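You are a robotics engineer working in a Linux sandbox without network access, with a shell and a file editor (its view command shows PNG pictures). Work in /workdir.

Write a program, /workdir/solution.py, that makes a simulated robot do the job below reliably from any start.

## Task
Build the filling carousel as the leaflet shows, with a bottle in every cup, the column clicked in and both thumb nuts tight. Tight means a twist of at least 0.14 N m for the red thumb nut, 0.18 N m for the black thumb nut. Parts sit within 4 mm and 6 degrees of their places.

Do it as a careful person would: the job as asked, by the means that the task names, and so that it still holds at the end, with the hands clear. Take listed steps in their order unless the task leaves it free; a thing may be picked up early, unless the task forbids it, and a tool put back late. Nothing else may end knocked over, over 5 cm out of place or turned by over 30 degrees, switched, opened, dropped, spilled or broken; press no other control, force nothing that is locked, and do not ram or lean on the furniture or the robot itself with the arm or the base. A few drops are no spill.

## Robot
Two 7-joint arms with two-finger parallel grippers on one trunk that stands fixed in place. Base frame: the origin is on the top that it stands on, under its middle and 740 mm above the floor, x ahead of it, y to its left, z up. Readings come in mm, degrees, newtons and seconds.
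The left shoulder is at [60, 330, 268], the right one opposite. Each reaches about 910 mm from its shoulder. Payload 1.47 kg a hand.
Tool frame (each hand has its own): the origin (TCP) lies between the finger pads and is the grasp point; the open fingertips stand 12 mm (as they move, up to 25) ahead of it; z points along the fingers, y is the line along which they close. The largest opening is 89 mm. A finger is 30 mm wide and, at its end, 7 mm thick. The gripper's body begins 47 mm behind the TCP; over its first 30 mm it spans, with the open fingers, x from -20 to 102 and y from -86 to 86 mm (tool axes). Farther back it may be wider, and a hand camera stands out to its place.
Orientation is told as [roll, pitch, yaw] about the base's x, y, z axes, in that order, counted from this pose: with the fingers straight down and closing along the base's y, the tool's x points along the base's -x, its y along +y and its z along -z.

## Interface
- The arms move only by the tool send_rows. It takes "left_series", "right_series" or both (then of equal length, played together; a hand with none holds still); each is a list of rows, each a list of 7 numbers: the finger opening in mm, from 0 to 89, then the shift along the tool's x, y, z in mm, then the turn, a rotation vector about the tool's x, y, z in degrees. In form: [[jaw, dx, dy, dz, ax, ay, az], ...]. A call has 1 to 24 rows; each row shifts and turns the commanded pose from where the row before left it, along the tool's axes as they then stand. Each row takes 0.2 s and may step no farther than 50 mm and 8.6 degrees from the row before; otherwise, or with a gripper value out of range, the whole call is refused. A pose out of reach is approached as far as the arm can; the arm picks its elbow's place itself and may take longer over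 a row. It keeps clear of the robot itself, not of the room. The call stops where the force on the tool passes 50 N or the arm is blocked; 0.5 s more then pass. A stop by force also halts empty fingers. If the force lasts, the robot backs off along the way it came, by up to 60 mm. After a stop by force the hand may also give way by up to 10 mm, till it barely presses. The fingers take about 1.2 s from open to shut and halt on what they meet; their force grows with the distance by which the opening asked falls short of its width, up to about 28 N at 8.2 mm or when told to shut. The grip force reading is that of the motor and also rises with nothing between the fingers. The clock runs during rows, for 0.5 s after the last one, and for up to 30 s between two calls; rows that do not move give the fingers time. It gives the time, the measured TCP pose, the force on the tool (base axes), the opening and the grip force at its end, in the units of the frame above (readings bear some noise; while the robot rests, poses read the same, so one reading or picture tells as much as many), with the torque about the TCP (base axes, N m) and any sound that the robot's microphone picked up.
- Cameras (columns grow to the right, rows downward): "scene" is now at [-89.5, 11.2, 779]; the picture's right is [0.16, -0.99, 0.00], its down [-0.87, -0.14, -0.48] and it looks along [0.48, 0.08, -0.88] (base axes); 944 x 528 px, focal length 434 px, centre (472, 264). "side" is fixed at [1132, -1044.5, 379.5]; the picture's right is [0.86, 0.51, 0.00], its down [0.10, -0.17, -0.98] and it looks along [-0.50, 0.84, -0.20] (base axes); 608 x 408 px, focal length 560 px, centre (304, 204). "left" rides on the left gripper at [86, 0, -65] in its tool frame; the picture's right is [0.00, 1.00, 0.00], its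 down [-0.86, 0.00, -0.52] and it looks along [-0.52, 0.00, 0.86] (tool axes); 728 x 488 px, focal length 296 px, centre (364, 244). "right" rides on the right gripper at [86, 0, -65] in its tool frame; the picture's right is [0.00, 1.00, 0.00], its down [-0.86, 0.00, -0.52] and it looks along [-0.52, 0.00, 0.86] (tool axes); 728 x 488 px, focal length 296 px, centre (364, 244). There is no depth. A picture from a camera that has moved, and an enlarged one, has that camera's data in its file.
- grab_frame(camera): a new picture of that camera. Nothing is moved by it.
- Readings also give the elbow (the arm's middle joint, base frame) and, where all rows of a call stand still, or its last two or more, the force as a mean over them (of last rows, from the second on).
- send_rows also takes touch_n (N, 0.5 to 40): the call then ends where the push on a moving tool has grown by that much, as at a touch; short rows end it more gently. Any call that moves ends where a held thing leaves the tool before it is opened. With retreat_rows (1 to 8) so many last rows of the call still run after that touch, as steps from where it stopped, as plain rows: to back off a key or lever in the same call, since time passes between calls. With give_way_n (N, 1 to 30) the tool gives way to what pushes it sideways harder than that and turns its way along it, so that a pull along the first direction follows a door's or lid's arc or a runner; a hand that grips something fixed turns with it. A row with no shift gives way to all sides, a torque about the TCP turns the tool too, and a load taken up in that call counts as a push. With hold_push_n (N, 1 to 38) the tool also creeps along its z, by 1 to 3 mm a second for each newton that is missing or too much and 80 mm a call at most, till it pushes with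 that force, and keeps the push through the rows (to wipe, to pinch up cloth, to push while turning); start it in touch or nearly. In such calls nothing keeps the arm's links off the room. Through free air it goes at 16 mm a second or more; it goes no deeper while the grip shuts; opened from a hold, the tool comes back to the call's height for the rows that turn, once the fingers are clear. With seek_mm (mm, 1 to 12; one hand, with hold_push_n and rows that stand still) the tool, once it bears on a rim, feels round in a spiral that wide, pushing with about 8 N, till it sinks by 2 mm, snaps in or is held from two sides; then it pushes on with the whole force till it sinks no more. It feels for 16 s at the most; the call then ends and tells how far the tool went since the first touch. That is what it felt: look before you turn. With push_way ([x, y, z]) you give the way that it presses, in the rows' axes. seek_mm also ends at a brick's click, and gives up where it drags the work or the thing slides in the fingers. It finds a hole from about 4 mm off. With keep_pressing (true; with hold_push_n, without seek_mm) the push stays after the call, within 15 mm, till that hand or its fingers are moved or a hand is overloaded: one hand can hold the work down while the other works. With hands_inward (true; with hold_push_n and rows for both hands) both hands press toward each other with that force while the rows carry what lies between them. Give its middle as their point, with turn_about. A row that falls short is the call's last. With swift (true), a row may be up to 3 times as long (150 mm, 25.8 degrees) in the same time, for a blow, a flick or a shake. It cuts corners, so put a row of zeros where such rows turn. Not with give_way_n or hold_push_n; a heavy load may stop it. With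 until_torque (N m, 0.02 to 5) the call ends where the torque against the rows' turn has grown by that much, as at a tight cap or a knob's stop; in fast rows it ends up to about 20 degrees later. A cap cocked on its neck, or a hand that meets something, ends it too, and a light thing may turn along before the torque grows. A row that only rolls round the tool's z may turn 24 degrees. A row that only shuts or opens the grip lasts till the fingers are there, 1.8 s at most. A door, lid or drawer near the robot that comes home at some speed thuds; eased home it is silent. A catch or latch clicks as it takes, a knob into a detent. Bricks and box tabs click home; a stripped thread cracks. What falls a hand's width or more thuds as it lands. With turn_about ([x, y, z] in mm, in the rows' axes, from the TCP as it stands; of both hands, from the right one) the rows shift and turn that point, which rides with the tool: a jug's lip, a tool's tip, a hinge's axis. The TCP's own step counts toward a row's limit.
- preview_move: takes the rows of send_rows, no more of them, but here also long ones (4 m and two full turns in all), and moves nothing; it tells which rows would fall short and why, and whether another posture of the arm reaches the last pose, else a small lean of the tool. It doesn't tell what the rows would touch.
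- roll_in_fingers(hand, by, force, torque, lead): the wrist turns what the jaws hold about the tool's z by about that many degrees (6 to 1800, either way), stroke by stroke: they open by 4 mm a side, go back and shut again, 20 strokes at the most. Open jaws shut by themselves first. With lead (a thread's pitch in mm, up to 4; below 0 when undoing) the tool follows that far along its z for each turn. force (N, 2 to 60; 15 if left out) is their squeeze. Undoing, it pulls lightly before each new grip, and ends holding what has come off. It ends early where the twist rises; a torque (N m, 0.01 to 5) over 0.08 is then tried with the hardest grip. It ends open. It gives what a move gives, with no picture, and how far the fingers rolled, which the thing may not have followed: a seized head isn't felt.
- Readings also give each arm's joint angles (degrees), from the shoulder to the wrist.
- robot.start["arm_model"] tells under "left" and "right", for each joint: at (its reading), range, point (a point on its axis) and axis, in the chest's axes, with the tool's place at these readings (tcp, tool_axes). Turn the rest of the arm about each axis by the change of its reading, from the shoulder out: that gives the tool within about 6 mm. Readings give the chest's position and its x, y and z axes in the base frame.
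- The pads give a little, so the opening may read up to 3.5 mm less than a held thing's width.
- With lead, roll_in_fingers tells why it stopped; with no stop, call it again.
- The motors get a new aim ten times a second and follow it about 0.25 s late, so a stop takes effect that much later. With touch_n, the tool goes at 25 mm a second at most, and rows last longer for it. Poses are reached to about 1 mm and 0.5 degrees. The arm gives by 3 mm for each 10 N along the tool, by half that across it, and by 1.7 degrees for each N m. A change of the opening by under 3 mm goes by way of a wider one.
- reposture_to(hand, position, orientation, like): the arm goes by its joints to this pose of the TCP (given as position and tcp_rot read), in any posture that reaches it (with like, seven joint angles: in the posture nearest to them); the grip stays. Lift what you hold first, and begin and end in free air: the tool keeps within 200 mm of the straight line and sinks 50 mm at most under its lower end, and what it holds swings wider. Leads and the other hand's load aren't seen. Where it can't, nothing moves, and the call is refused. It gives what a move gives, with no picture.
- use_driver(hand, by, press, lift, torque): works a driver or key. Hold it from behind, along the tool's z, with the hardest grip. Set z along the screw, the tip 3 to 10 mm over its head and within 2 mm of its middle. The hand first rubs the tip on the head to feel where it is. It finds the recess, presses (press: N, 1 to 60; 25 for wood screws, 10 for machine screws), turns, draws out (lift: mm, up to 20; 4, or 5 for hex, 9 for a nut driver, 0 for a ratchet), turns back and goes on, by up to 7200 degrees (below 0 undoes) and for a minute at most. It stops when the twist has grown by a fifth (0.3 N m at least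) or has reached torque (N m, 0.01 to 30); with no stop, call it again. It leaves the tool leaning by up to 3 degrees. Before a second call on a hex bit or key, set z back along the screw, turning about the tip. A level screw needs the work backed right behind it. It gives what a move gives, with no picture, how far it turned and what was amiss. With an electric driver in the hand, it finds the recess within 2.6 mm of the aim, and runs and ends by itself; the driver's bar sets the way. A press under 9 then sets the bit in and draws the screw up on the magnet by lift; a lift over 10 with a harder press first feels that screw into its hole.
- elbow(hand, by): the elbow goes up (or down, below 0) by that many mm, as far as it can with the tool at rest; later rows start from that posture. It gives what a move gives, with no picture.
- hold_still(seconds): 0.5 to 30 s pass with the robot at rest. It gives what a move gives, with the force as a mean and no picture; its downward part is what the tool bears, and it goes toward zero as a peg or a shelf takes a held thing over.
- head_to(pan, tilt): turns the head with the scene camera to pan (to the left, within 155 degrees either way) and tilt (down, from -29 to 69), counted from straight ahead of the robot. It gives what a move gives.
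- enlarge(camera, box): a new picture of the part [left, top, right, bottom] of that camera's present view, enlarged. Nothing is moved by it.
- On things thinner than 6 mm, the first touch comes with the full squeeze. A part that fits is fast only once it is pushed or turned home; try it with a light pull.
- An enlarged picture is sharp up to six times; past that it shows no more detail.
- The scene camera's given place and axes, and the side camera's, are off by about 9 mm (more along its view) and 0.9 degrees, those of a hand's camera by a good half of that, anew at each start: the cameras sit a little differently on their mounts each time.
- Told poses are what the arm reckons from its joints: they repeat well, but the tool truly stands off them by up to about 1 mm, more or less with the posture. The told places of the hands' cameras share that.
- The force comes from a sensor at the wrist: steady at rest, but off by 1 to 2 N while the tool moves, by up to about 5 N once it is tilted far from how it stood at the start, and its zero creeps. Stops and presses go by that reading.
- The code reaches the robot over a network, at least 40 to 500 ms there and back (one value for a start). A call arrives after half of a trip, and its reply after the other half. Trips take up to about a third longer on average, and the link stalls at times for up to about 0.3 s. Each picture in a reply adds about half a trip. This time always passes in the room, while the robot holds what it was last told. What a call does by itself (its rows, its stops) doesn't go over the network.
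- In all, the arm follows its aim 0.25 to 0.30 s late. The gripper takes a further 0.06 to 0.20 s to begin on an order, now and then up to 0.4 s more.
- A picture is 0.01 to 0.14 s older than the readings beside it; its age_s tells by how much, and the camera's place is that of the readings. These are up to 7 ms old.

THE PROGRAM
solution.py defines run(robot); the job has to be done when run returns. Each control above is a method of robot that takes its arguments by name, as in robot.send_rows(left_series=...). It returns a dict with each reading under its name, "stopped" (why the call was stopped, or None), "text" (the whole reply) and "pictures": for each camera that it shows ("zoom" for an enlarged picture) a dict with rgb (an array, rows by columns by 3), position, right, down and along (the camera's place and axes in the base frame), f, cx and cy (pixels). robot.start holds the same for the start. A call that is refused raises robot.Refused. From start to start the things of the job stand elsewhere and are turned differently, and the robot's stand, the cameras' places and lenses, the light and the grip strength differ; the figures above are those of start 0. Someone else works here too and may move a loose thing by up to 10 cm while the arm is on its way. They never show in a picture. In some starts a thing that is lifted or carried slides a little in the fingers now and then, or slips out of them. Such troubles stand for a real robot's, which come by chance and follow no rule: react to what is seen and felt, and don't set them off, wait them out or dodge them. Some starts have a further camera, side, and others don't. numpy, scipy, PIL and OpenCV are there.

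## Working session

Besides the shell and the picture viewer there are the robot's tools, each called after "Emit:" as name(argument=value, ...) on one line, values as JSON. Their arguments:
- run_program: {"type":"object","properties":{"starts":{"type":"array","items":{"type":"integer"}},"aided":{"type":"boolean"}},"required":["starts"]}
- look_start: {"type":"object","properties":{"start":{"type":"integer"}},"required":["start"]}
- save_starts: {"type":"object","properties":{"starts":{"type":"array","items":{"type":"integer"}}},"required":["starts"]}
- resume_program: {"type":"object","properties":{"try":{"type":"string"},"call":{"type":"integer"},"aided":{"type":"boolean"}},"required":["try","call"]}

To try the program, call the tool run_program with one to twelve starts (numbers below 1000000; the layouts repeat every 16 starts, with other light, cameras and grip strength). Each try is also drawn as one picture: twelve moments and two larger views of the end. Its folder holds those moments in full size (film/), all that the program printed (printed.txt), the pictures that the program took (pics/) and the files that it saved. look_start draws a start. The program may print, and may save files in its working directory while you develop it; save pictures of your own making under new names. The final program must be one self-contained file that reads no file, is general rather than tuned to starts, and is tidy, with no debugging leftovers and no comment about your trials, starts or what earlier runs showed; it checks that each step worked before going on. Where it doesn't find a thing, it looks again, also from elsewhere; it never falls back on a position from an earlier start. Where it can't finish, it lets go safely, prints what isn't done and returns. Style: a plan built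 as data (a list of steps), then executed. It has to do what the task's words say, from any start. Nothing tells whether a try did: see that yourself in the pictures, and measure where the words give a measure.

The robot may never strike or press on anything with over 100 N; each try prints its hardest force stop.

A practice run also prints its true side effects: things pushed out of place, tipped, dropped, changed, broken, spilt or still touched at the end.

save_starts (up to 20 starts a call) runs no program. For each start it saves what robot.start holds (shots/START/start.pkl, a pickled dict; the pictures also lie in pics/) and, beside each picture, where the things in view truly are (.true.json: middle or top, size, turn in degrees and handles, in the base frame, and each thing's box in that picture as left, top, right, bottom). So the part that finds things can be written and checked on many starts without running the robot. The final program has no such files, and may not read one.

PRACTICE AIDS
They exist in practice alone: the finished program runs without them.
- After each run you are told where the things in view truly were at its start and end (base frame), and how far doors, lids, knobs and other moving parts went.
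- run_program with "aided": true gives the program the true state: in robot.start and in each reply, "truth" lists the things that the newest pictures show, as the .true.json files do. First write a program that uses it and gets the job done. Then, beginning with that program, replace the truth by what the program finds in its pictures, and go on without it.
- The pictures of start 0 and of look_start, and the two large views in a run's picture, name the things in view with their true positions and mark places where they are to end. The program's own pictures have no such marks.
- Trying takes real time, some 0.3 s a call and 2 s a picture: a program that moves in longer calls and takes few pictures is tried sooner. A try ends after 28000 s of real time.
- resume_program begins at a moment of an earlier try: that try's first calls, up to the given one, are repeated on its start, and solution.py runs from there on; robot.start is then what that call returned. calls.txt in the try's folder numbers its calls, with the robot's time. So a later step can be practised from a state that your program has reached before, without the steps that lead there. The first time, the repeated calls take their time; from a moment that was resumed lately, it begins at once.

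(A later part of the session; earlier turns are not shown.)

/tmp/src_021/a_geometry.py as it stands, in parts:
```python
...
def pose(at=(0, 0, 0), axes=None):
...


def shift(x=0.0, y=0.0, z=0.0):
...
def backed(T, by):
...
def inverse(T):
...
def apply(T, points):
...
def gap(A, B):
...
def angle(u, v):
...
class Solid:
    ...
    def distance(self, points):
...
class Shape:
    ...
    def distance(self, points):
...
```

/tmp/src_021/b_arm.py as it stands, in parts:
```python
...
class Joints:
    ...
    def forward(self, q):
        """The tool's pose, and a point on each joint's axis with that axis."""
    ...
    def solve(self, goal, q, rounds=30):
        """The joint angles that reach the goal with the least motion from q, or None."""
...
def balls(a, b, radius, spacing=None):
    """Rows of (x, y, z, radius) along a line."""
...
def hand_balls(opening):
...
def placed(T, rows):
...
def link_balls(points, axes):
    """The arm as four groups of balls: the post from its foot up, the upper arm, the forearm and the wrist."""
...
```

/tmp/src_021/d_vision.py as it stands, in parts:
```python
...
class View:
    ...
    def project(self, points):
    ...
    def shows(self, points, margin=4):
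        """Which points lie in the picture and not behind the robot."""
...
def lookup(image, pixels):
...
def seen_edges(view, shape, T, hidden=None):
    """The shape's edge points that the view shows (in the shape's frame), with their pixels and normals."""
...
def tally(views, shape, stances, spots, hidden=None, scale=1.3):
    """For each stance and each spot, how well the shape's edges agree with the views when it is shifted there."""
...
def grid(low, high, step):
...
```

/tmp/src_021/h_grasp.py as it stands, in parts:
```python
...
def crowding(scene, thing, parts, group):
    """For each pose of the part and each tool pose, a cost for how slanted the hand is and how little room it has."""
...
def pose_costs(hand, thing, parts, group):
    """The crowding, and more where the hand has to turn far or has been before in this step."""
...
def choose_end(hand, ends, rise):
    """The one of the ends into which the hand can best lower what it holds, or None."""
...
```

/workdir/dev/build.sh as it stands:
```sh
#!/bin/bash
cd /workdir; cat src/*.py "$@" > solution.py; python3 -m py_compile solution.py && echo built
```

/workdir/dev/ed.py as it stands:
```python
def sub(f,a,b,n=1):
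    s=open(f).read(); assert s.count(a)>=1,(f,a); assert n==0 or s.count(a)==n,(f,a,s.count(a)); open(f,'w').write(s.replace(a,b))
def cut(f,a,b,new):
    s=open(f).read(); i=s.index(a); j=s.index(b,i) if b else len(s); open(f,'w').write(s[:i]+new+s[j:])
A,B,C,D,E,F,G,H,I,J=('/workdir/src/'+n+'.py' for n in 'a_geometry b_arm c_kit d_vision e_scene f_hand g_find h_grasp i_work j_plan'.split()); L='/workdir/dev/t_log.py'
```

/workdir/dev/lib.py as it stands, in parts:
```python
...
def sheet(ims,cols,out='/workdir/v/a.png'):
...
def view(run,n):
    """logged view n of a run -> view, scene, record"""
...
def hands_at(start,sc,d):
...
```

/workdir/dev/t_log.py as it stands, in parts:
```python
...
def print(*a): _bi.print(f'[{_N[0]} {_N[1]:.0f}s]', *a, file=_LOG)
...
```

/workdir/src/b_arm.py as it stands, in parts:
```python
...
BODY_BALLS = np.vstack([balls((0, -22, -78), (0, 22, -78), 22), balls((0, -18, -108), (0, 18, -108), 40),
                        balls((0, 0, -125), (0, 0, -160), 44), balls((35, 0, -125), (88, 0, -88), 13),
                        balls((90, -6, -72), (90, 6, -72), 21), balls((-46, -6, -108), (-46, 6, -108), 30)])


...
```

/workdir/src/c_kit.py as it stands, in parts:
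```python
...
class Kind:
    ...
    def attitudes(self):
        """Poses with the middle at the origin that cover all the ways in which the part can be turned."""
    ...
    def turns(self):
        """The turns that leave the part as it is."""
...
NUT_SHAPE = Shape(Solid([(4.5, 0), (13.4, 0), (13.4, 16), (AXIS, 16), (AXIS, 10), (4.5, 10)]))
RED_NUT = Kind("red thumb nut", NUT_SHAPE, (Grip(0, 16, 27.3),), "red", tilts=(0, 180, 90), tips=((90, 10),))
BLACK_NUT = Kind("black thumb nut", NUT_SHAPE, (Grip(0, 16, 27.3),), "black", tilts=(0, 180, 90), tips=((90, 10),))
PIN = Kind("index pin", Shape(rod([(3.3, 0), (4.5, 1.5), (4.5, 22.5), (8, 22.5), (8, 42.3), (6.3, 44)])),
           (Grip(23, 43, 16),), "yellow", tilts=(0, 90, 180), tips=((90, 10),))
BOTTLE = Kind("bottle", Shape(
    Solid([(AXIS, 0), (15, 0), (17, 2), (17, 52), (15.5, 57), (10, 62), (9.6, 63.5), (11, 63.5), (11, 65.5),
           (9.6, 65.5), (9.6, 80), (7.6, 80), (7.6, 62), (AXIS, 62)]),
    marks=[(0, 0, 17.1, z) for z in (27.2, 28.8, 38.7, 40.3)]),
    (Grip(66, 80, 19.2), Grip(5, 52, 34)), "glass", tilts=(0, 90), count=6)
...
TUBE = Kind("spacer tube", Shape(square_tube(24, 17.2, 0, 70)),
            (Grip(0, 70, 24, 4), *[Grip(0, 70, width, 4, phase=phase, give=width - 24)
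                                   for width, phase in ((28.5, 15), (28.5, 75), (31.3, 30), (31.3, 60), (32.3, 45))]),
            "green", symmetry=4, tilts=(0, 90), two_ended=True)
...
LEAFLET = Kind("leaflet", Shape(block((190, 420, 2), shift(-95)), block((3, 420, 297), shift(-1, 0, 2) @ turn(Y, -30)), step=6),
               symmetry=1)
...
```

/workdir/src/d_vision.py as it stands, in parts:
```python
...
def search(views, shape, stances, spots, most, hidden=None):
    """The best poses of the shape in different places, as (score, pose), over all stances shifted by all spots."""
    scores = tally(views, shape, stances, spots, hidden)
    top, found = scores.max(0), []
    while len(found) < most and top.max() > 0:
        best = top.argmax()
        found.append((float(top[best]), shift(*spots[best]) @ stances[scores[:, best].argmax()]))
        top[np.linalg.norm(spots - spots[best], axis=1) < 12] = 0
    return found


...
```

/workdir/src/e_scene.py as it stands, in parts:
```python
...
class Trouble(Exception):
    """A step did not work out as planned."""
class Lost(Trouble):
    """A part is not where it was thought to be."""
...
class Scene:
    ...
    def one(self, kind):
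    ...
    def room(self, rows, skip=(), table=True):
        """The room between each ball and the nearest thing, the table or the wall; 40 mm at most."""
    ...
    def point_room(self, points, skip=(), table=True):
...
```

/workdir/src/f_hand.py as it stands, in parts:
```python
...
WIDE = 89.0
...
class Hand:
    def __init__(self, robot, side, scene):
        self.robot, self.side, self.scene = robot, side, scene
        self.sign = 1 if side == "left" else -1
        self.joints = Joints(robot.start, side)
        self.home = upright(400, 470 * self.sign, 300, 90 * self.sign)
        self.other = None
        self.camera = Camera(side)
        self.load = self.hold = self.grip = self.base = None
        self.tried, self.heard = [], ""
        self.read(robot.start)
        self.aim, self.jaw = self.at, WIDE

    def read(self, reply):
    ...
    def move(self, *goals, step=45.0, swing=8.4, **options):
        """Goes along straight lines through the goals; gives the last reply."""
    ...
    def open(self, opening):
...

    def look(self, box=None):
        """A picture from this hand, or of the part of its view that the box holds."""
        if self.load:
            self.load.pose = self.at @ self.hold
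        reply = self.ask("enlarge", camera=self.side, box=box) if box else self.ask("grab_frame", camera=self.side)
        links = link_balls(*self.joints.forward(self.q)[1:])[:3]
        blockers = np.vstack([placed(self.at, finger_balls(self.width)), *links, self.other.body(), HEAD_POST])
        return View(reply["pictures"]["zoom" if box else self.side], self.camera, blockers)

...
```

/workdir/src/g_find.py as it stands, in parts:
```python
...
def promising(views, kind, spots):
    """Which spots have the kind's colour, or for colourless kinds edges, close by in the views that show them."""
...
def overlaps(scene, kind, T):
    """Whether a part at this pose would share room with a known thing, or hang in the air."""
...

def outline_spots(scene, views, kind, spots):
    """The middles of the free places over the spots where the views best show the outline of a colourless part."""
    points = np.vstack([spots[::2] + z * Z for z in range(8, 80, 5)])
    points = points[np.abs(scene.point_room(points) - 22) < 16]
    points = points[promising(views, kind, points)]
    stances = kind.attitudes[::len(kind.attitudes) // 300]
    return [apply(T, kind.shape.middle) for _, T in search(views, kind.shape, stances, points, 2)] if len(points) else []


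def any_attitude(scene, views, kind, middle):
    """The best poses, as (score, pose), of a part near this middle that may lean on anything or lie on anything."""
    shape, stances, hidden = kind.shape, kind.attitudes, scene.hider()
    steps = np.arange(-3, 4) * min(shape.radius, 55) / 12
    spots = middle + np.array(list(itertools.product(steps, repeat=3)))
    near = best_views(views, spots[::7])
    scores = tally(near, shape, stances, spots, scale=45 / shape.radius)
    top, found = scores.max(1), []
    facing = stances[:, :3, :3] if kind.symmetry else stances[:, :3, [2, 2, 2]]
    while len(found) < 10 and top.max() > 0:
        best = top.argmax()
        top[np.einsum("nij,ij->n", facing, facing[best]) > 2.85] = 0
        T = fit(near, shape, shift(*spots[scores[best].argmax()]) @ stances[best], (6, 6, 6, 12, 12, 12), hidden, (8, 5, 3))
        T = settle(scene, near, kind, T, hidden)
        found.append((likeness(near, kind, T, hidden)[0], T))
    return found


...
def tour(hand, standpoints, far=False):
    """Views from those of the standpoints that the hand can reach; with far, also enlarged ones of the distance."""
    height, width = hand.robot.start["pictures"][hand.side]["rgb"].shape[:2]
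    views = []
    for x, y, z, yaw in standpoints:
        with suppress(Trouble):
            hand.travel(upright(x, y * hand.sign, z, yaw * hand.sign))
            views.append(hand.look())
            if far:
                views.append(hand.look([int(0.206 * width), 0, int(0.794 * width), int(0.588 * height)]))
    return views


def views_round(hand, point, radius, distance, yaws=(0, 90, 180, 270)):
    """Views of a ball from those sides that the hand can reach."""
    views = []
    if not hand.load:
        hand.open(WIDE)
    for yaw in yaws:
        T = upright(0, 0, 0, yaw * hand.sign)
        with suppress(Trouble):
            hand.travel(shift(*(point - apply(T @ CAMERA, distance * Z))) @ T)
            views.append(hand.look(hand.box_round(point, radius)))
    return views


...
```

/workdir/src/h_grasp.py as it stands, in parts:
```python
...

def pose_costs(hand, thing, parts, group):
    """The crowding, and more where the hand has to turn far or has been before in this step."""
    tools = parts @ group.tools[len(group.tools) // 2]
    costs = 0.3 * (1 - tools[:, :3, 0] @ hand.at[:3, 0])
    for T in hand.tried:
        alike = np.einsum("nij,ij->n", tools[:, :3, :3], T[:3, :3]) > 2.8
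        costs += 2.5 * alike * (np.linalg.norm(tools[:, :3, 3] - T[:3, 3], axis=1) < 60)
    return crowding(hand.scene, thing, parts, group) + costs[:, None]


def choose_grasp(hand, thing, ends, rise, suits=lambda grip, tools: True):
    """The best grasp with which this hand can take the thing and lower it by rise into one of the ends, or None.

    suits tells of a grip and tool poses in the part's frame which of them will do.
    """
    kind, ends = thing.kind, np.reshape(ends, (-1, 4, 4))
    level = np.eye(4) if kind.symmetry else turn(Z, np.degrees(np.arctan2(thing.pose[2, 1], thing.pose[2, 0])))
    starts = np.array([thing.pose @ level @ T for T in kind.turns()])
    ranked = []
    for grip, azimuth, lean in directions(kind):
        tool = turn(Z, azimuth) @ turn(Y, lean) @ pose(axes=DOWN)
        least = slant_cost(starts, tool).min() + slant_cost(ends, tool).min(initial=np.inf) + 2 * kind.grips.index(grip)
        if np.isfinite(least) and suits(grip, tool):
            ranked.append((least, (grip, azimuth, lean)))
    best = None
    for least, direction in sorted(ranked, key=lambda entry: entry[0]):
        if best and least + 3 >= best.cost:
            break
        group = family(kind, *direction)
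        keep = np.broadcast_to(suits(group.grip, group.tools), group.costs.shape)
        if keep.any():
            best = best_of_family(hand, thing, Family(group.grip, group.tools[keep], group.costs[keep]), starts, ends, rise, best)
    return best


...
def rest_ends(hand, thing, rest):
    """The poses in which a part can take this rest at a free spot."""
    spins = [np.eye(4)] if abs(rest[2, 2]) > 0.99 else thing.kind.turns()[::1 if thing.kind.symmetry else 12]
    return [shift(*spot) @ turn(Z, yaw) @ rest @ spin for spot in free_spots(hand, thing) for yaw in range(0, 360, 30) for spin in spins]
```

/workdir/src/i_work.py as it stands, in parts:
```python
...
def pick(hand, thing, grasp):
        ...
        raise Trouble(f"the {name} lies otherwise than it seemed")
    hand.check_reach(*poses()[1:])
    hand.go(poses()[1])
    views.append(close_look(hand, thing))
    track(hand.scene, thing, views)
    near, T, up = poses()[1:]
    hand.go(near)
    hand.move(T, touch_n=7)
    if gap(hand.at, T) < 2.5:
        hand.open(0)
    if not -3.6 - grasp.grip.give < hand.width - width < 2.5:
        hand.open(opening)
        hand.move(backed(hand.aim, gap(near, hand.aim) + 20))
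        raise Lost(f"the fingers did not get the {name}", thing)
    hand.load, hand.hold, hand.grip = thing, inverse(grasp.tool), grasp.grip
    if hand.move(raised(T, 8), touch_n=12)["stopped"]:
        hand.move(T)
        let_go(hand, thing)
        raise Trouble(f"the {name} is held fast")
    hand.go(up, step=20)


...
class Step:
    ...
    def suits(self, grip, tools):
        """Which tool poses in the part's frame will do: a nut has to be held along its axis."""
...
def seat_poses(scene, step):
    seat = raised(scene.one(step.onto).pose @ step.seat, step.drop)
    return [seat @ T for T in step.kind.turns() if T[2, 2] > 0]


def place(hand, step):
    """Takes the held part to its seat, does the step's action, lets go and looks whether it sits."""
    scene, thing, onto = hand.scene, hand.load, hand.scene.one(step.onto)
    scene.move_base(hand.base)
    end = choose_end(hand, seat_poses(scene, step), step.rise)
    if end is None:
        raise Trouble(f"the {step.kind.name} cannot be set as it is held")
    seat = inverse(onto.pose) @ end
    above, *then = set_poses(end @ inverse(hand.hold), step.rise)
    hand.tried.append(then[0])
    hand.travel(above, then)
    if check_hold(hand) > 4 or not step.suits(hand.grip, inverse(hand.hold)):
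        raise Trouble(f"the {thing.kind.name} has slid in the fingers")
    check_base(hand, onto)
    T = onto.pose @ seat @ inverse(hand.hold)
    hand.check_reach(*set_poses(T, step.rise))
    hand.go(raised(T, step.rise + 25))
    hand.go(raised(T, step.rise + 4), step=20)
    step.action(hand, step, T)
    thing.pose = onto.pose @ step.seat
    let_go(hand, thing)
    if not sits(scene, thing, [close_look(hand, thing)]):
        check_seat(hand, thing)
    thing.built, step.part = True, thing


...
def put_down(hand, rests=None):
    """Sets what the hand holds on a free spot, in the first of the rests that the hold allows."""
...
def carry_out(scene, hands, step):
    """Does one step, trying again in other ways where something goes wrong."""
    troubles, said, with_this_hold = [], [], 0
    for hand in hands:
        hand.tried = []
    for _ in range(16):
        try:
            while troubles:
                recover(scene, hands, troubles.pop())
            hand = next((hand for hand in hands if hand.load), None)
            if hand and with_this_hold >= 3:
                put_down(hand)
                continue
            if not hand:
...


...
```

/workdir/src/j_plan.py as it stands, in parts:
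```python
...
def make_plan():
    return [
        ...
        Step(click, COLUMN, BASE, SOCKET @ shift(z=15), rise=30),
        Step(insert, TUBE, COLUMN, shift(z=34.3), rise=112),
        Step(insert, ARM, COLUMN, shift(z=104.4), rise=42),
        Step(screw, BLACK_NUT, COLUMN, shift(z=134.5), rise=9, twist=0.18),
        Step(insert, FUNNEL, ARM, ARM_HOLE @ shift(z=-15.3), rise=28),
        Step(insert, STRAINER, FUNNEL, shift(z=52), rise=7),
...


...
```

View /workdir/v/b.png

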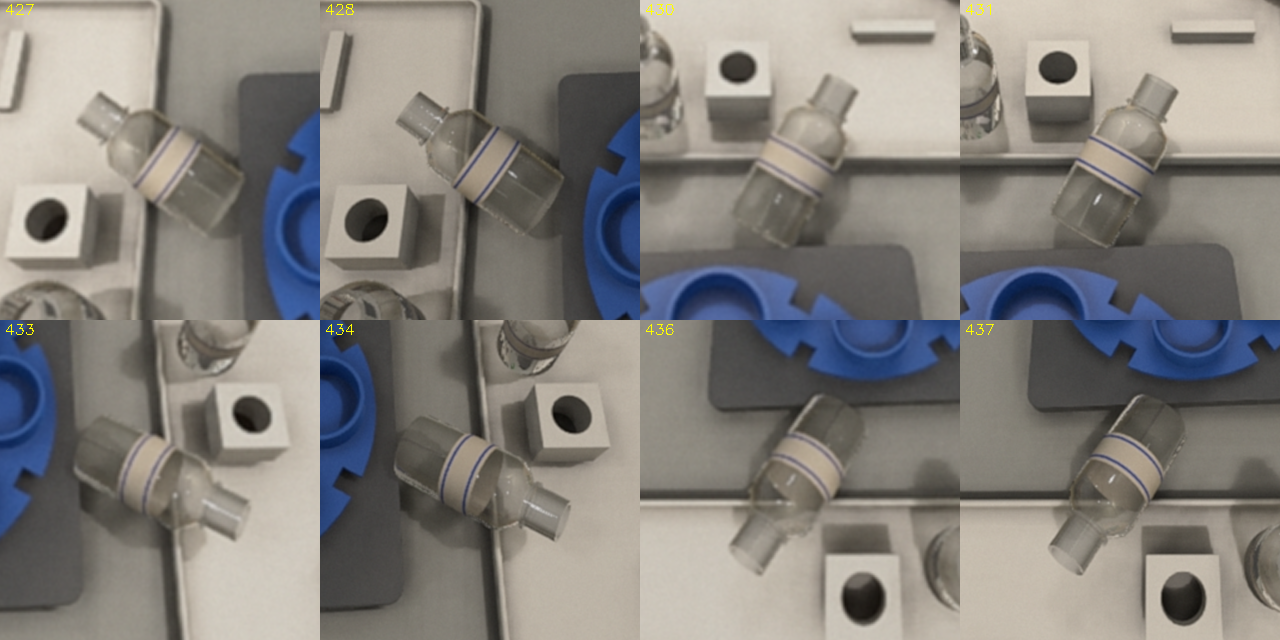

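View /workdir/v/a.png

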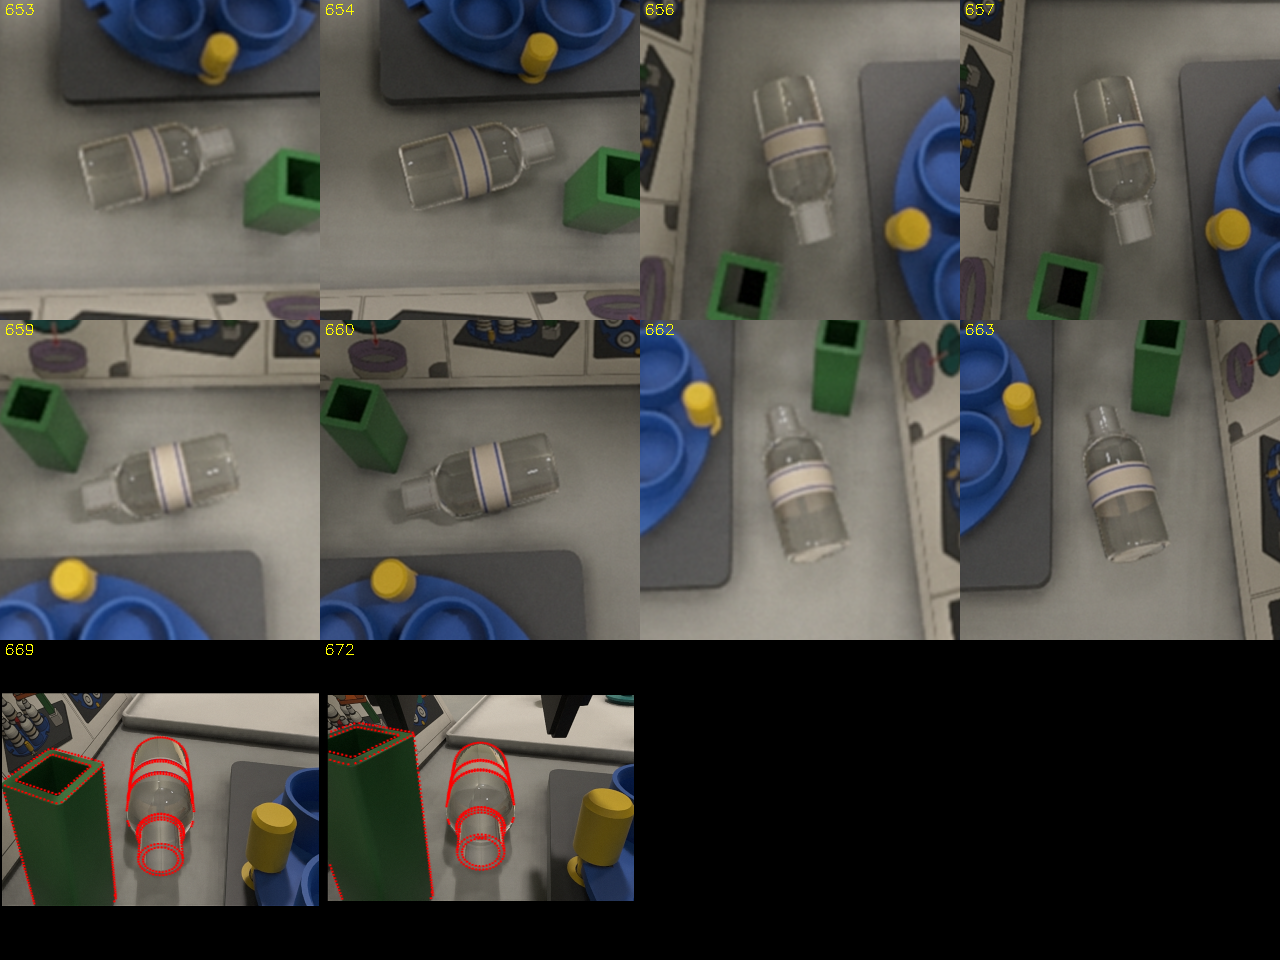

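```bash
cd /workdir; cat > dev/v8.py <<'EOF'
exec(open('/workdir/dev/lib.py').read())
v,sc,d=view('022_start10',672); at=d['at']; T=pose((324.4,9.5,43.9),at[:3,:3]); print(at,d['width'])
rows=hand_balls(54); P=placed(T,rows)
for t in sc.things:
    r=t.kind.shape.distance(apply(inverse(t.pose),P[:,:3]))-P[:,3]
    if r.min()<20: print(t.kind.name,t.middle,round(r.min(),1),rows[r.argmin()])
r=P[:,2]-P[:,3]; print('table',r.min(),rows[r.argmin()])
for t in sc.things:
    if t.kind in(TUBE,PIN,LEAFLET):
        p=apply(inverse(T)@t.pose,t.kind.shape.skin); k=np.argsort(p[:,2])[:4]; print(t.kind.name,p[k].round())
H=hands_at(10,sc,d); h=H[0]; q=h.joints.solve(T,d['q']); print(q,[round(float(sc.room(g).min()),1) for g in link_balls(*h.joints.forward(q)[1:])])
EOF
python3 dev/v8.py; grep -E "touch=7 \| row" runs/022_start10/log.txt | cut -c1-150
cat > dev/v9.py <<'EOF'
exec(open('/workdir/dev/lib.py').read())
run='022_start10'; vs=[view(run,n) for n in (427,428,430,431,433,434,436,437)]; sc=vs[0][1]; views=[v[0] for v in vs]; k=BOTTLE; m=np.array([485,97,28.])
t0=time.time(); f=sorted(any_attitude(sc,views,k,m),key=lambda p:-p[0]); print(time.time()-t0,[(round(float(s),2),apply(T,k.shape.middle).round().tolist(),round(angle(T[:3,2],Z)),bool(overlaps(sc,k,T))) for s,T in f[:5]])
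spots=grid((313,-99),(613,201),3); points = np.vstack([spots[::2] + z * Z for z in range(8, 80, 5)]); print(len(points))
points = points[np.abs(sc.point_room(points) - 22) < 16]; print(len(points)); points = points[promising(views, k, points)]; print(len(points),np.sort(np.linalg.norm(points-m,axis=1))[:5])
for scale in (1.3,0.7):
  t0=time.time(); s=tally(views,k.shape,k.attitudes,points,scale=scale); top=s.max(0); print(time.time()-t0,'true',top[np.linalg.norm(points-m,axis=1)<7].max())
  for _ in range(6):
    b=top.argmax(); print('  ',points[b],round(float(top[b]),2),round(angle(k.attitudes[s[:,b].argmax()][:3,2],Z))); top[np.linalg.norm(points-points[b],axis=1)<20]=0
EOF
OMP_NUM_THREADS=1 python3 dev/v9.py
```

```text
[[  0.22  -0.97  -0.13 328.8 ]
 [ -0.84  -0.25   0.48 -14.3 ]
 [ -0.5   -0.    -0.87  84.7 ]
 [  0.     0.     0.     1.  ]] 53.9
base [452.49 -61.87  31.  ] 6.1 [ 13.5  -32.5   20.41   1.5 ]
spacer tube [303.88 -55.69  35.01] 5.6 [  5.    52.5  -48.74  14.  ]
turntable [451.27 -29.53  34.  ] 10.4 [  5.   -39.   -20.09  12.  ]
index pin [378.38 -32.52  25.5 ] 18.5 [  5.   -44.   -26.09  12.  ]
bottle [325.21   3.05  16.78] 9.3 [13.5  28.5  20.41  1.5 ]
table 17.97413894697909 [13.5  28.5  20.41  1.5 ]
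leaflet [[  85.  267. -299.]
 [  76.  263. -294.]
 [  76.  265. -292.]
 [  98.  256. -283.]]
spacer tube [[ 50.  31. -59.]
 [ 49.  35. -59.]
 [ 48.  29. -58.]
 [ 47.  39. -58.]]
index pin [[ 51. -43. -33.]
 [ 50. -38. -33.]
 [ 53. -43. -33.]
 [ 52. -37. -32.]]
[ 54.89  27.46   0.78 111.89 -10.81  69.55 -13.45] [-74.0, 40.0, 40.0, 40.0]
[674 1221s]      send l touch=7 | row 2 (left hand): TOUCH | F [-1.  -0.5  1.3] w 53.9 at [324.4   9.5  43.9]
[701 1290s]      send l touch=7 | row 2 (left hand): TOUCH | F [-0.9 -0.5  0.1] w 53.9 at [323.7   9.3  44. ]
[728 1357s]      send l touch=7 | row 2 (left hand): TOUCH | F [-1.  -0.7  0.9] w 53.9 at [324.6   9.6  43.9]
[755 1426s]      send l touch=7 | row 2 (left hand): TOUCH | F [-0.6  0.   1. ] w 53.9 at [324.7   9.1  44. ]
[782 1495s]      send l touch=7 | row 2 (left hand): TOUCH | F [-1.8 -0.2  2.2] w 53.9 at [323.8   8.7  43.9]
[809 1564s]      send l touch=7 | row 2 (left hand): TOUCH | F [-0.8  0.1  1. ] w 53.9 at [324.    9.3  43.7]
[822 1588s]      send l touch=7 | row 2 (left hand): TOUCH | F [-1.5 -0.1  2.3] w 53.9 at [324.    9.4  43.8]
[849 1657s]      send l touch=7 | row 2 (left hand): TOUCH | F [-1.4  0.1  2.3] w 53.9 at [323.8   9.   43.6]
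[876 1727s]      send l touch=7 | row 2 (left hand): TOUCH | F [-1.6  0.2  2.2] w 44.0 at [324.5   6.5  43.8]
[903 1797s]      send l touch=7 | row 2 (left hand): TOUCH | F [-0.9  0.2  1.1] w 53.9 at [324.3   8.8  44. ]
[930 1864s]      send l touch=7 | row 2 (left hand): TOUCH | F [-1.   0.5  1. ] w 44.0 at [324.6   7.4  43.7]
[957 1934s]      send l touch=7 | row 2 (left hand): TOUCH | F [-1.1 -0.1  1.6] w 44.0 at [324.2   6.   43.9]
4.0519118309021 [(0.54, [486.0, 98.0, 29.0], 73, False), (0.54, [486.0, 98.0, 29.0], 73, False), (0.54, [486.0, 98.0, 29.0], 73, False), (0.36, [484.0, 96.0, 24.0], 172, True), (0.35, [493.0, 106.0, 11.0], 160, True)]
76515
45876
29026 [1.41 2.83 4.47 4.47 5.1 ]
87.30740261077881 true 0.24078699227132058
   [406. -60.  33.] 0.5 146
   [400.  -6.  33.] 0.48 150
   [499. -57.  33.] 0.48 149
   [457. -87.  33.] 0.45 149
   [448.  18.  33.] 0.45 152
   [499.  -3.  33.] 0.44 151
90.85008645057678 true 0.2474619616162184
   [598. 192.  38.] 0.44 39
   [406. -60.  33.] 0.4 146
   [499. -57.  33.] 0.4 149
   [454. -84.  38.] 0.4 143
   [457. 147.  18.] 0.37 18
   [400.  -6.  33.] 0.36 150
```

```bash
cd /workdir; cat >> dev/v8.py <<'EOF'
t=sc.one(TUBE); print(apply(inverse(T)@t.pose,[(a,b,70) for a in(-12,12) for b in(-12,12)]).round(1))
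for n in (874,928,955):
    try:
        v,sc2,d=view('022_start10',n)
    except Exception as e: print(e); continue
    at={874:(324.5,6.5,43.8),928:(324.6,7.4,43.7),955:(324.2,6,43.9)}[n]; U=pose(at,d['at'][:3,:3]); print(n,apply(inverse(U)@t.pose,[(a,b,70) for a in(-12,12) for b in(-12,12)]).round(1).tolist())
EOF
python3 dev/v8.py | tail -8; ls runs/022_start10/views | grep pkl | sort -n | awk -F. '$1>865 && $1<880' | tr '\n' ' '; ls runs/022_start10/pics | head -3; ls runs/022_start10/pics | wc -l; grep -n "^67[0-9]" runs/022_start10/calls.txt | cut -c1-200; du -sh runs
```

```text
[ 54.89  27.46   0.78 111.89 -10.81  69.55 -13.45] [-74.0, 40.0, 40.0, 40.0]
[[ 51.   30.6 -59.6]
 [ 42.   52.2 -54.4]
 [ 32.3  20.2 -48.8]
 [ 23.3  41.8 -43.6]]
874 [[48.6, 29.7, -58.2], [39.6, 51.4, -53.1], [29.8, 19.4, -47.4], [20.8, 41.0, -42.3]]
928 [[49.4, 29.8, -58.8], [40.4, 51.5, -53.7], [30.6, 19.5, -48.0], [21.6, 41.2, -42.9]]
955 [[48.1, 29.2, -58.1], [39.2, 50.9, -52.9], [29.3, 18.9, -47.2], [20.4, 40.6, -42.0]]
871.pkl 874.pkl 000_left.json
000_left.png
000_right.json
932
670:670 1214.6 s preview_move
671:671 1216.2 s send_rows
672:672 1216.3 s enlarge
673:673 1218.1 s send_rows
674:674 1221.0 s send_rows
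675:675 1221.8 s send_rows
676:676 1222.9 s send_rows
677:677 1224.1 s send_rows
678:678 1225.2 s send_rows
679:679 1228.5 s reposture_to
1.9G	runs
```

```bash
cd /workdir; cat > dev/v10.py <<'EOF'
exec(open('/workdir/dev/lib.py').read())
def unexplained(scene, view):
    free = np.ones(view.size[::-1], np.uint8)
    for thing in scene.things:
        _, pixels, normals, _ = seen_edges(view, thing.kind.shape, thing.pose)
        scale = min(float(view.scale(thing.middle)), 3)
        along = normals[:, ::-1] * (1, -1) * thing.kind.shape.step * scale
        cv2.polylines(free, np.stack([pixels - along, pixels + along], 1).round().astype(np.int32), False, 0, int(3 + 3 * scale))
    return np.maximum(np.abs(view.field) - 0.3, 0) * free
run='022_start10'; k=BOTTLE; ims=[]
for rng,m in (((424,438),(485,97,28)),((474,489),(466,14,81)),((597,612),(279,49,17)),((649,664),(325,2,17)),((526,541),(412,246,44))):
    vs=[view(run,n) for n in range(*rng) if os.path.exists(f'runs/{run}/views/{n}.pkl')]; sc=vs[0][1]; views=[v[0] for v in vs]; m=np.array(m,float); t0=time.time()
    spots=grid(m[:2]-(170,130),m[:2]+(130,170),4); points = np.vstack([spots + z * Z for z in range(8, 100, 4)])
    points = points[np.abs(sc.point_room(points) - 24) < 16]; votes=[]; shown=[]
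    for v in views:
        s=float(v.scale(m)); u=cv2.GaussianBlur(unexplained(sc,v),(0,0),9*s); shown.append(v.shows(points)); votes.append(lookup(u,v.project(points))*np.sqrt(s))
        if rng[0]==424 and len(ims)<4 and v.f<400: ims.append(np.dstack([np.clip(unexplained(sc,v)*360,0,255).astype(np.uint8)]*3)[::-1,::-1][:,64:-64])
    votes,shown=np.array(votes),np.array(shown); score=np.exp((np.log(votes+0.005)*shown).sum(0)/(shown.sum(0)+1e-6))*(shown.sum(0)>2)
    top=score.copy(); o=[]
    for _ in range(6):
        b=top.argmax(); o.append((points[b].round().tolist(),round(float(top[b]),3))); top[np.linalg.norm(points-points[b],axis=1)<40]=0
    print(m,f'{time.time()-t0:.0f}s rank',(score>score[np.linalg.norm(points-m,axis=1)<5].max(initial=0)).sum(),o)
sheet(ims,2)
EOF
OMP_NUM_THREADS=1 python3 dev/v10.py
```

```text
[485.  97.  28.] 1s rank 1036 [([491.0, 83.0, 16.0], 0.411), ([499.0, 123.0, 28.0], 0.386), ([491.0, 107.0, 64.0], 0.338), ([459.0, 119.0, 16.0], 0.301), ([447.0, 23.0, 60.0], 0.279), ([491.0, 3.0, 60.0], 0.274)]
[466.  14.  81.] 1s rank 2778 [([492.0, 84.0, 12.0], 0.406), ([452.0, 20.0, 48.0], 0.403), ([500.0, 120.0, 32.0], 0.382), ([296.0, -100.0, 80.0], 0.354), ([488.0, 76.0, 52.0], 0.351), ([296.0, -20.0, 96.0], 0.35)]
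[279.  49.  17.] 1s rank 7426 [([245.0, 15.0, 56.0], 0.646), ([229.0, 7.0, 20.0], 0.637), ([249.0, 87.0, 44.0], 0.577), ([225.0, 83.0, 12.0], 0.556), ([253.0, 31.0, 92.0], 0.555), ([257.0, 87.0, 84.0], 0.547)]
[325.   2.  17.] 1s rank 6490 [([243.0, 16.0, 56.0], 0.608), ([235.0, 16.0, 16.0], 0.568), ([243.0, 84.0, 56.0], 0.527), ([239.0, 92.0, 16.0], 0.522), ([183.0, -80.0, 96.0], 0.494), ([207.0, -12.0, 80.0], 0.465)]
[412. 246.  44.] 1s rank 0 [([414.0, 248.0, 48.0], 0.549), ([266.0, 120.0, 72.0], 0.524), ([406.0, 252.0, 88.0], 0.401), ([390.0, 248.0, 16.0], 0.382), ([290.0, 144.0, 96.0], 0.382), ([478.0, 116.0, 68.0], 0.374)]
```

View /workdir/v/a.png

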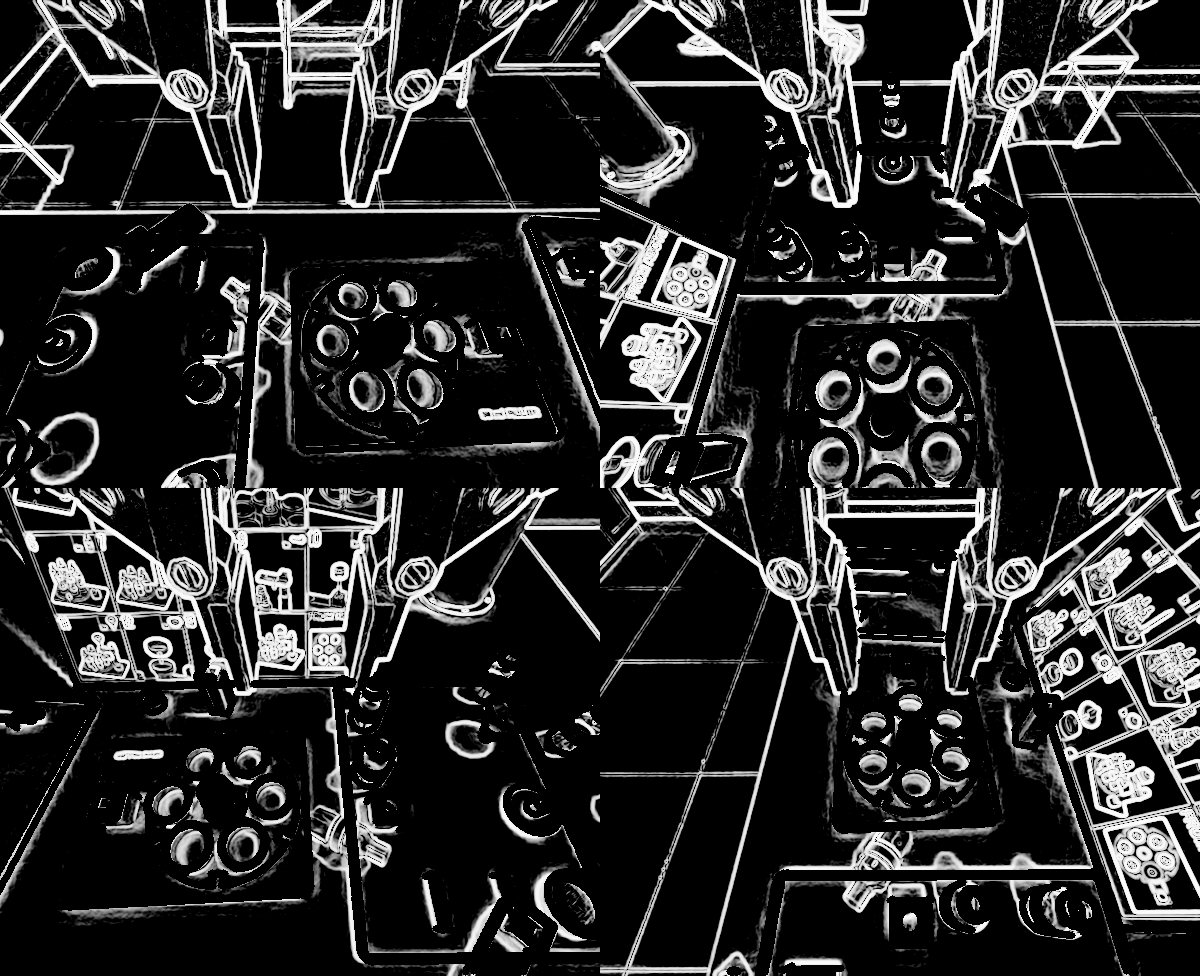

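```bash
cd /workdir; cat > dev/v10.py <<'EOF'
exec(open('/workdir/dev/lib.py').read())
TH=float(sys.argv[1]); SG=float(sys.argv[2])
def unexplained(scene, view, points):
    free, scale = np.ones(view.size[::-1], np.uint8), min(float(view.scale(points.mean(0))), 3)
    for thing in scene.things:
        _, pixels, normals, _ = seen_edges(view, thing.kind.shape, thing.pose)
        along = normals[:, ::-1] * (1, -1) * thing.kind.shape.step * scale
        cv2.polylines(free, np.stack([pixels - along, pixels + along], 1).round().astype(np.int32), False, 0, int(3 + 3 * scale))
        if thing.kind is LEAFLET:
            skin=apply(thing.pose, thing.kind.shape.skin); skin=skin[(skin[:,2]>4)&(apply(view.back,skin)[:,2]>20)]
            if len(skin): cv2.fillConvexPoly(free, cv2.convexHull(view.project(skin).astype(np.int32)), 0)
    free &= cv2.resize(view.depths, None, fx=4, fy=4, interpolation=cv2.INTER_NEAREST)[:free.shape[0], :free.shape[1]] > 5e3
    u=cv2.GaussianBlur((np.abs(view.field) > TH) * free.astype(np.float32), (0, 0), SG * scale)
    return lookup(u, view.project(points)) * np.sqrt(scale)
run='022_start10'; k=BOTTLE
for rng,m in (((424,438),(485,97,28)),((474,489),(466,14,81)),((597,612),(279,49,17)),((649,664),(325,2,17))):
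    vs=[view(run,n) for n in range(*rng) if os.path.exists(f'runs/{run}/views/{n}.pkl')]; sc=vs[0][1]; views=[v[0] for v in vs]; m=np.array(m,float); t0=time.time()
    spots=grid(m[:2]-(170,130),m[:2]+(130,170),4)+(1,2,0); points = np.vstack([spots + z * Z for z in range(10, 100, 4)])
    points = points[np.abs(sc.point_room(points) - 24) < 16]
    shown=np.array([v.shows(points) for v in views]); votes=np.array([unexplained(sc,v,points) for v in views])
    score=np.exp((np.log(votes+0.02)*shown).sum(0)/(shown.sum(0)+1e-6))*(shown.sum(0)>2)
    rank=(score>score[np.linalg.norm(points-m,axis=1)<4].max(initial=0)).sum()
    keep=np.argsort(-score)[:3000]; P=points[keep]; s=tally(views,k.shape,k.attitudes,P).max(0); top=s*score[keep]**.5; o=[]
    for _ in range(6):
        b=top.argmax(); o.append(((P[b]-m).round().astype(int).tolist(),round(float(s[b]),2),round(float(top[b]),2))); top[np.linalg.norm(P-P[b],axis=1)<15]=0
    print(m,f'{time.time()-t0:.0f}s rank',rank,o,flush=True)
EOF
export OMP_NUM_THREADS=1; python3 dev/v10.py 0.7 10 > /tmp/a.txt & python3 dev/v10.py 0.85 12 > /tmp/b.txt; wait; cat /tmp/a.txt /tmp/b.txt
```

```text
[485.  97.  28.] 12s rank 975 [([-85, -104, 6], 0.47, 0.26), ([-37, -72, 14], 0.38, 0.22), ([-77, -100, 22], 0.38, 0.21), ([7, -100, 26], 0.37, 0.21), ([-25, 20, -14], 0.3, 0.19), ([7, -92, 10], 0.32, 0.18)]
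[466.  14.  81.] 10s rank 2152 [([-1, 0, -23], 0.53, 0.34), ([-1, 0, 1], 0.49, 0.31), ([-17, 8, -43], 0.37, 0.28), ([-17, 4, -27], 0.3, 0.22), ([-9, 104, -67], 0.33, 0.22), ([27, -16, -35], 0.31, 0.21)]
[279.  49.  17.] 10s rank 97 [([127, -108, 17], 0.48, 0.29), ([123, -60, 17], 0.45, 0.25), ([-1, -4, -3], 0.33, 0.24), ([127, -100, 33], 0.34, 0.21), ([-1, 12, 5], 0.29, 0.2), ([7, -4, 21], 0.25, 0.18)]
[325.   2.  17.] 10s rank 43 [([-5, 8, -3], 0.24, 0.16), ([3, -8, -7], 0.23, 0.16), ([-1, 16, 13], 0.2, 0.14), ([79, -52, 37], 0.27, 0.13), ([3, 0, 13], 0.19, 0.13), ([127, 116, -3], 0.22, 0.13)]
[485.  97.  28.] 11s rank 443 [([-25, 20, -14], 0.27, 0.13), ([-1, 0, 6], 0.23, 0.13), ([-1, -8, -18], 0.21, 0.13), ([-9, -16, -6], 0.21, 0.12), ([3, 0, 22], 0.18, 0.1), ([7, 28, 2], 0.18, 0.1)]
[466.  14.  81.] 11s rank 852 [([-1, 0, -23], 0.55, 0.31), ([-1, 0, -3], 0.51, 0.28), ([-17, 8, -43], 0.37, 0.23), ([-1, 0, 13], 0.37, 0.2), ([-17, 4, -27], 0.32, 0.19), ([27, -16, -35], 0.31, 0.16)]
[279.  49.  17.] 10s rank 44 [([127, -108, 17], 0.48, 0.21), ([-1, -4, -3], 0.33, 0.21), ([-1, 12, 5], 0.29, 0.18), ([7, -4, 21], 0.26, 0.16), ([7, 16, 21], 0.23, 0.14), ([3, 32, -3], 0.25, 0.13)]
[325.   2.  17.] 10s rank 11 [([-1, 8, -3], 0.24, 0.14), ([3, -8, -7], 0.23, 0.13), ([-1, 16, 13], 0.21, 0.11), ([3, 0, 13], 0.18, 0.11), ([127, 116, -3], 0.23, 0.1), ([-5, 24, -3], 0.17, 0.08)]
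```

```bash
cd /workdir; cat > /tmp/e4.py <<'EOF'
exec(open('/workdir/dev/ed.py').read())
sub(G,'''    views = []
    for x, y, z, yaw in standpoints:
''','''    views = []
    hand.clear_view()
    for x, y, z, yaw in standpoints:
''')
sub(G,'''    if not hand.load:
        hand.open(WIDE)
    for yaw in yaws:''','''    hand.clear_view()
    for yaw in yaws:''')
sub(F,'''    def look(self, box=None):''','''    def clear_view(self):
        if not self.load and self.jaw < WIDE:
            self.open(WIDE)

    def look(self, box=None):''')
sub(B,'''balls((35, 0, -125), (88, 0, -88), 13),
''','''balls((35, 0, -125), (88, 0, -88), 13),
                        *[balls((22, y, -62), (70, y, -66), 16, 16) for y in (-10, 10)],
''')
sub(I,'for T in step.kind.turns() if T[2, 2] > 0]','for T in step.kind.turns()]')
cut(H,'    spins = [np.eye(4)] if abs','    return [shift(*spot)','''    spins = [T for T in thing.kind.turns()[::1 if thing.kind.symmetry else 12] if abs(rest[2, 2]) < 0.99 or T[0, 0] > 0.99]
''')
sub(I,'''    end = choose_end(hand, seat_poses(scene, step), step.rise)
    if end is None:
        raise Trouble(f"the {step.kind.name} cannot be set as it is held")
''','''    end = choose_end(hand, seat_poses(scene, step), step.rise) if step.suits(hand.grip, inverse(hand.hold)) else None
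    if end is None:
        put_down(hand)
        raise Trouble(f"the {step.kind.name} could not be set as it was held")
''')
sub(C,'tilts=(0, 180, 90), tips=((90, 10),))','tilts=(0, 180, 90), tips=NUT_TIPS)',2)
sub(C,'RED_NUT = Kind','NUT_TIPS = ((15, 2), (30, 0), (30, 6), (90, 10))\nRED_NUT = Kind')
# barred approaches
sub(F,'self.tried, self.heard = [], ""','self.tried, self.barred, self.heard = [], [], ""')
cut(H,'def pose_costs','def choose_grasp','''def pose_costs(hand, thing, parts, group):
    """The crowding, and more where the hand has to turn far, has been before in this step, or has met something."""
    tools = parts @ group.tools[len(group.tools) // 2]

    def times(poses):
        return sum((np.einsum("nij,ij->n", tools[:, :3, :3], T[:3, :3]) > 2.8)
                   & (np.linalg.norm(tools[:, :3, 3] - T[:3, 3], axis=1) < 60) for T in poses)

    costs = 0.3 * (1 - tools[:, :3, 0] @ hand.at[:3, 0]) + 2.5 * times(hand.tried)
    return crowding(hand.scene, thing, parts, group) + np.where(times(hand.barred) > 1, np.inf, costs)[:, None]


''')
cut(I,'''    if gap(hand.at, T) < 2.5:
        hand.open(0)''','''    hand.load, hand.hold, hand.grip = thing, inverse(grasp.tool)''','''    arrived = gap(hand.at, T) < 2.5
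    if arrived:
        hand.open(0)
    if not arrived or not -3.6 - grasp.grip.give < hand.width - width < 2.5:
        hand.barred.append(T)
        hand.open(opening)
        hand.move(backed(hand.aim, gap(near, hand.aim) + 20))
        raise Lost(f"the fingers did not {'get' if arrived else 'reach'} the {name}", thing)
''')
sub(I,'        hand.tried = []\n','        hand.tried, hand.barred = [], []\n')
sub(D,'''    top, found = scores.max(0), []
    while len(found) < most and top.max() > 0:
        best = top.argmax()
        found.append((float(top[best]), shift(*spots[best]) @ stances[scores[:, best].argmax()]))
        top[np.linalg.norm(spots - spots[best], axis=1) < 12] = 0
    return found
''','''    return [(float(scores[:, k].max()), shift(*spots[k]) @ stances[scores[:, k].argmax()]) for k in peaks(scores.max(0), spots, most)]


def peaks(scores, spots, most):
    """The indices of the best few spots that lie apart from each other."""
    found = []
    while len(found) < most and scores.max(initial=0) > 0:
        found.append(scores.argmax())
        scores = scores * (np.linalg.norm(spots - spots[found[-1]], axis=1) >= 12)
    return found
''')
cut(G,'def outline_spots','def any_attitude','''def unexplained(scene, view, points):
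    """Round each point, how dense the clear edges are that belong to no known thing."""
    scale = min(float(view.scale(points.mean(0))), 3)
    free = (view.depths.repeat(4, 0).repeat(4, 1)[:view.size[1], :view.size[0]] == view.depths.max()).astype(np.uint8)
    for thing in scene.things:
        _, pixels, normals, _ = seen_edges(view, thing.kind.shape, thing.pose)
        along = normals[:, ::-1] * (1, -1) * thing.kind.shape.step * scale
        cv2.polylines(free, np.stack([pixels - along, pixels + along], 1).round().astype(np.int32), False, 0, int(3 + 3 * scale))
    sheet = apply(scene.one(LEAFLET).pose, LEAFLET.shape.skin)
    sheet = sheet[(sheet[:, 2] > 4) & (apply(view.back, sheet)[:, 2] > 20)]
    if len(sheet):
        cv2.fillConvexPoly(free, cv2.convexHull(view.project(sheet).astype(np.int32)), 0)
    density = cv2.GaussianBlur((np.abs(view.field) > 0.85) * free.astype(np.float32), (0, 0), 12 * scale)
    return lookup(density, view.project(points)) * np.sqrt(scale)


def outline_spots(scene, views, kind, spots):
    """The free places over the spots where unexplained edges look most like a colourless part."""
    points = np.vstack([spots[k % 2::2] + z * Z for k, z in enumerate(range(8, 100, 4))])
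    points = points[np.abs(scene.point_room(points) - 22) < 17]
    shown = np.array([view.shows(points) for view in views])
    logs = np.log([unexplained(scene, view, points) + 0.02 for view in views])
    odd = np.exp((logs * shown).sum(0) / (shown.sum(0) + 1e-6)) * (shown.sum(0) > 2)
    some = np.argsort(-odd)[:3000]
    scores = tally(views, kind.shape, kind.attitudes[::len(kind.attitudes) // 300], points[some]).max(0) * np.sqrt(odd[some])
    return list(points[some][peaks(scores, points[some], 5)])


''')
sub(J,'shift(z=34.3)','shift(z=34.6)'); sub(J,'shift(z=104.4)','shift(z=104.7)'); sub(J,'shift(z=134.5)','shift(z=134.7)'); sub(J,'shift(z=-15.3)','shift(z=-14)')
EOF
python3 /tmp/e4.py; dev/build.sh dev/t_log.py; export OMP_NUM_THREADS=1; (python3 dev/v5.py 022_start10 424-438;  python3 dev/v5.py 022_start10 474-489; python3 dev/v5.py 022_start10 977-993) > /tmp/a.txt 2>&1 & timeout 570 python3 dev/g1.py 0 1 2 3 4 5 6 7 8 9 10 11 12 13 14 15 > /tmp/b.txt 2>&1; wait; cut -c1-260 /tmp/a.txt; cut -c1-400 /tmp/b.txt
```

```text
built
bottle 34s [(0.65, [457.0, 139.0, -6.0], 7, True), (0.53, [456.0, 130.0, -4.0], 170, True), (0.52, [457.0, 129.0, -6.0], 169, True), (0.5, [486.0, 98.0, 29.0], 73, False), (0.5, [486.0, 98.0, 29.0], 73, False)]
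   truth [(285.0, 308.0, 44.0), (333.0, 136.0, 44.0), (364.0, 387.0, 40.0), (409.0, 132.0, 44.0), (449.0, 415.0, 40.0), (485.0, 97.0, 28.0)]
bottle 26s [(0.77, [466.0, 14.0, 81.0], 0, False), (0.76, [466.0, 14.0, 81.0], 0, False), (0.76, [466.0, 14.0, 81.0], 0, False), (0.73, [467.0, 14.0, 45.0], 179, True), (0.72, [466.0, 14.0, 57.0], 180, False)]
   truth [(285.0, 308.0, 44.0), (333.0, 136.0, 44.0), (364.0, 387.0, 40.0), (451.0, -82.0, 63.0), (465.0, 13.0, 81.0), (485.0, 97.0, 28.0)]
column 6s [(0.68, [414.0, -299.0, 15.0], 90, False), (0.28, [227.0, -265.0, 20.0], 84, False)]
   truth [(414.0, -301.0, 15.0)]
bottle 32s [(0.53, [298.0, -149.0, 2.0], 147, True), (0.51, [299.0, -152.0, 5.0], 153, True), (0.51, [296.0, -151.0, -2.0], 152, True), (0.5, [299.0, -152.0, 6.0], 147, True), (0.46, [298.0, -153.0, 8.0], 155, True)]
   truth [(324.0, 2.0, 17.0), (448.0, 21.0, 63.0), (451.0, -82.0, 63.0), (485.0, 97.0, 28.0), (495.0, -5.0, 63.0), (496.0, -56.0, 63.0)]
0 red thumb nut aside [ 130. -207.    8.] r c12.1 w27 l45 tip8,13.0 to [array([ 388., -228.,    4.]), array([ 400., -300.,    4.])] t0 7s | bottle l c6.2 w19 l30 tip4,70.0
1 red thumb nut aside [ 198. -334.    8.] r c7.7 w27 l15 tip0,7.0 to [array([ 400., -288.,    4.]), array([ 436., -216.,    0.])] t0 9s
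2 bottle l c6.1 w19 l30 tip4,70.0 | funnel aside [440. 189.  21.] l c5.5 w51 l15 tip0,47.5 to [array([352., 288.,   4.]), array([580., 120.,   0.])] t72 9s
3 
4 
5 black thumb nut aside [ 152. -225.    8.] r c9.2 w27 l30 tip8,10.0 to [array([ 424., -216.,    4.]), array([ 376., -276.,    4.])] t0 6s
6 
7 red thumb nut aside [ 158. -264.    8.] r c8.9 w27 l30 tip8,10.0 to [array([ 412., -216.,    4.]), array([ 412., -288.,    4.])] t0 9s
8 bottle l c6.8 w19 l30 tip4,70.0
9 red thumb nut aside [ 186. -231.    8.] r c8.1 w27 l15 tip4,7.0 to [array([ 388., -228.,    4.]), array([ 436., -168.,    4.])] t0 8s | black thumb nut aside [ 202. -292.    8.] r c6.0 w27 l15 tip4,7.0 to [array([ 388., -228.,    4.]), array([ 436., -168.,    4.])] t0 9s
10 red thumb nut aside [ 205. -353.    9.] r c6.2 w27 l15 tip4,7.0 to [array([ 400., -288.,    4.]), array([ 400., -360.,    4.])] t0 7s
11 
12 
13 strainer l c8.3 w52 l30 tip4,11.5
14 
15 spacer tube aside [ 111. -215.   35.] r c18.3 w31 l60 tip8,37.5 to [array([ 352., -180.,    4.]), array([ 424., -180.,    4.])] t0 93s
```

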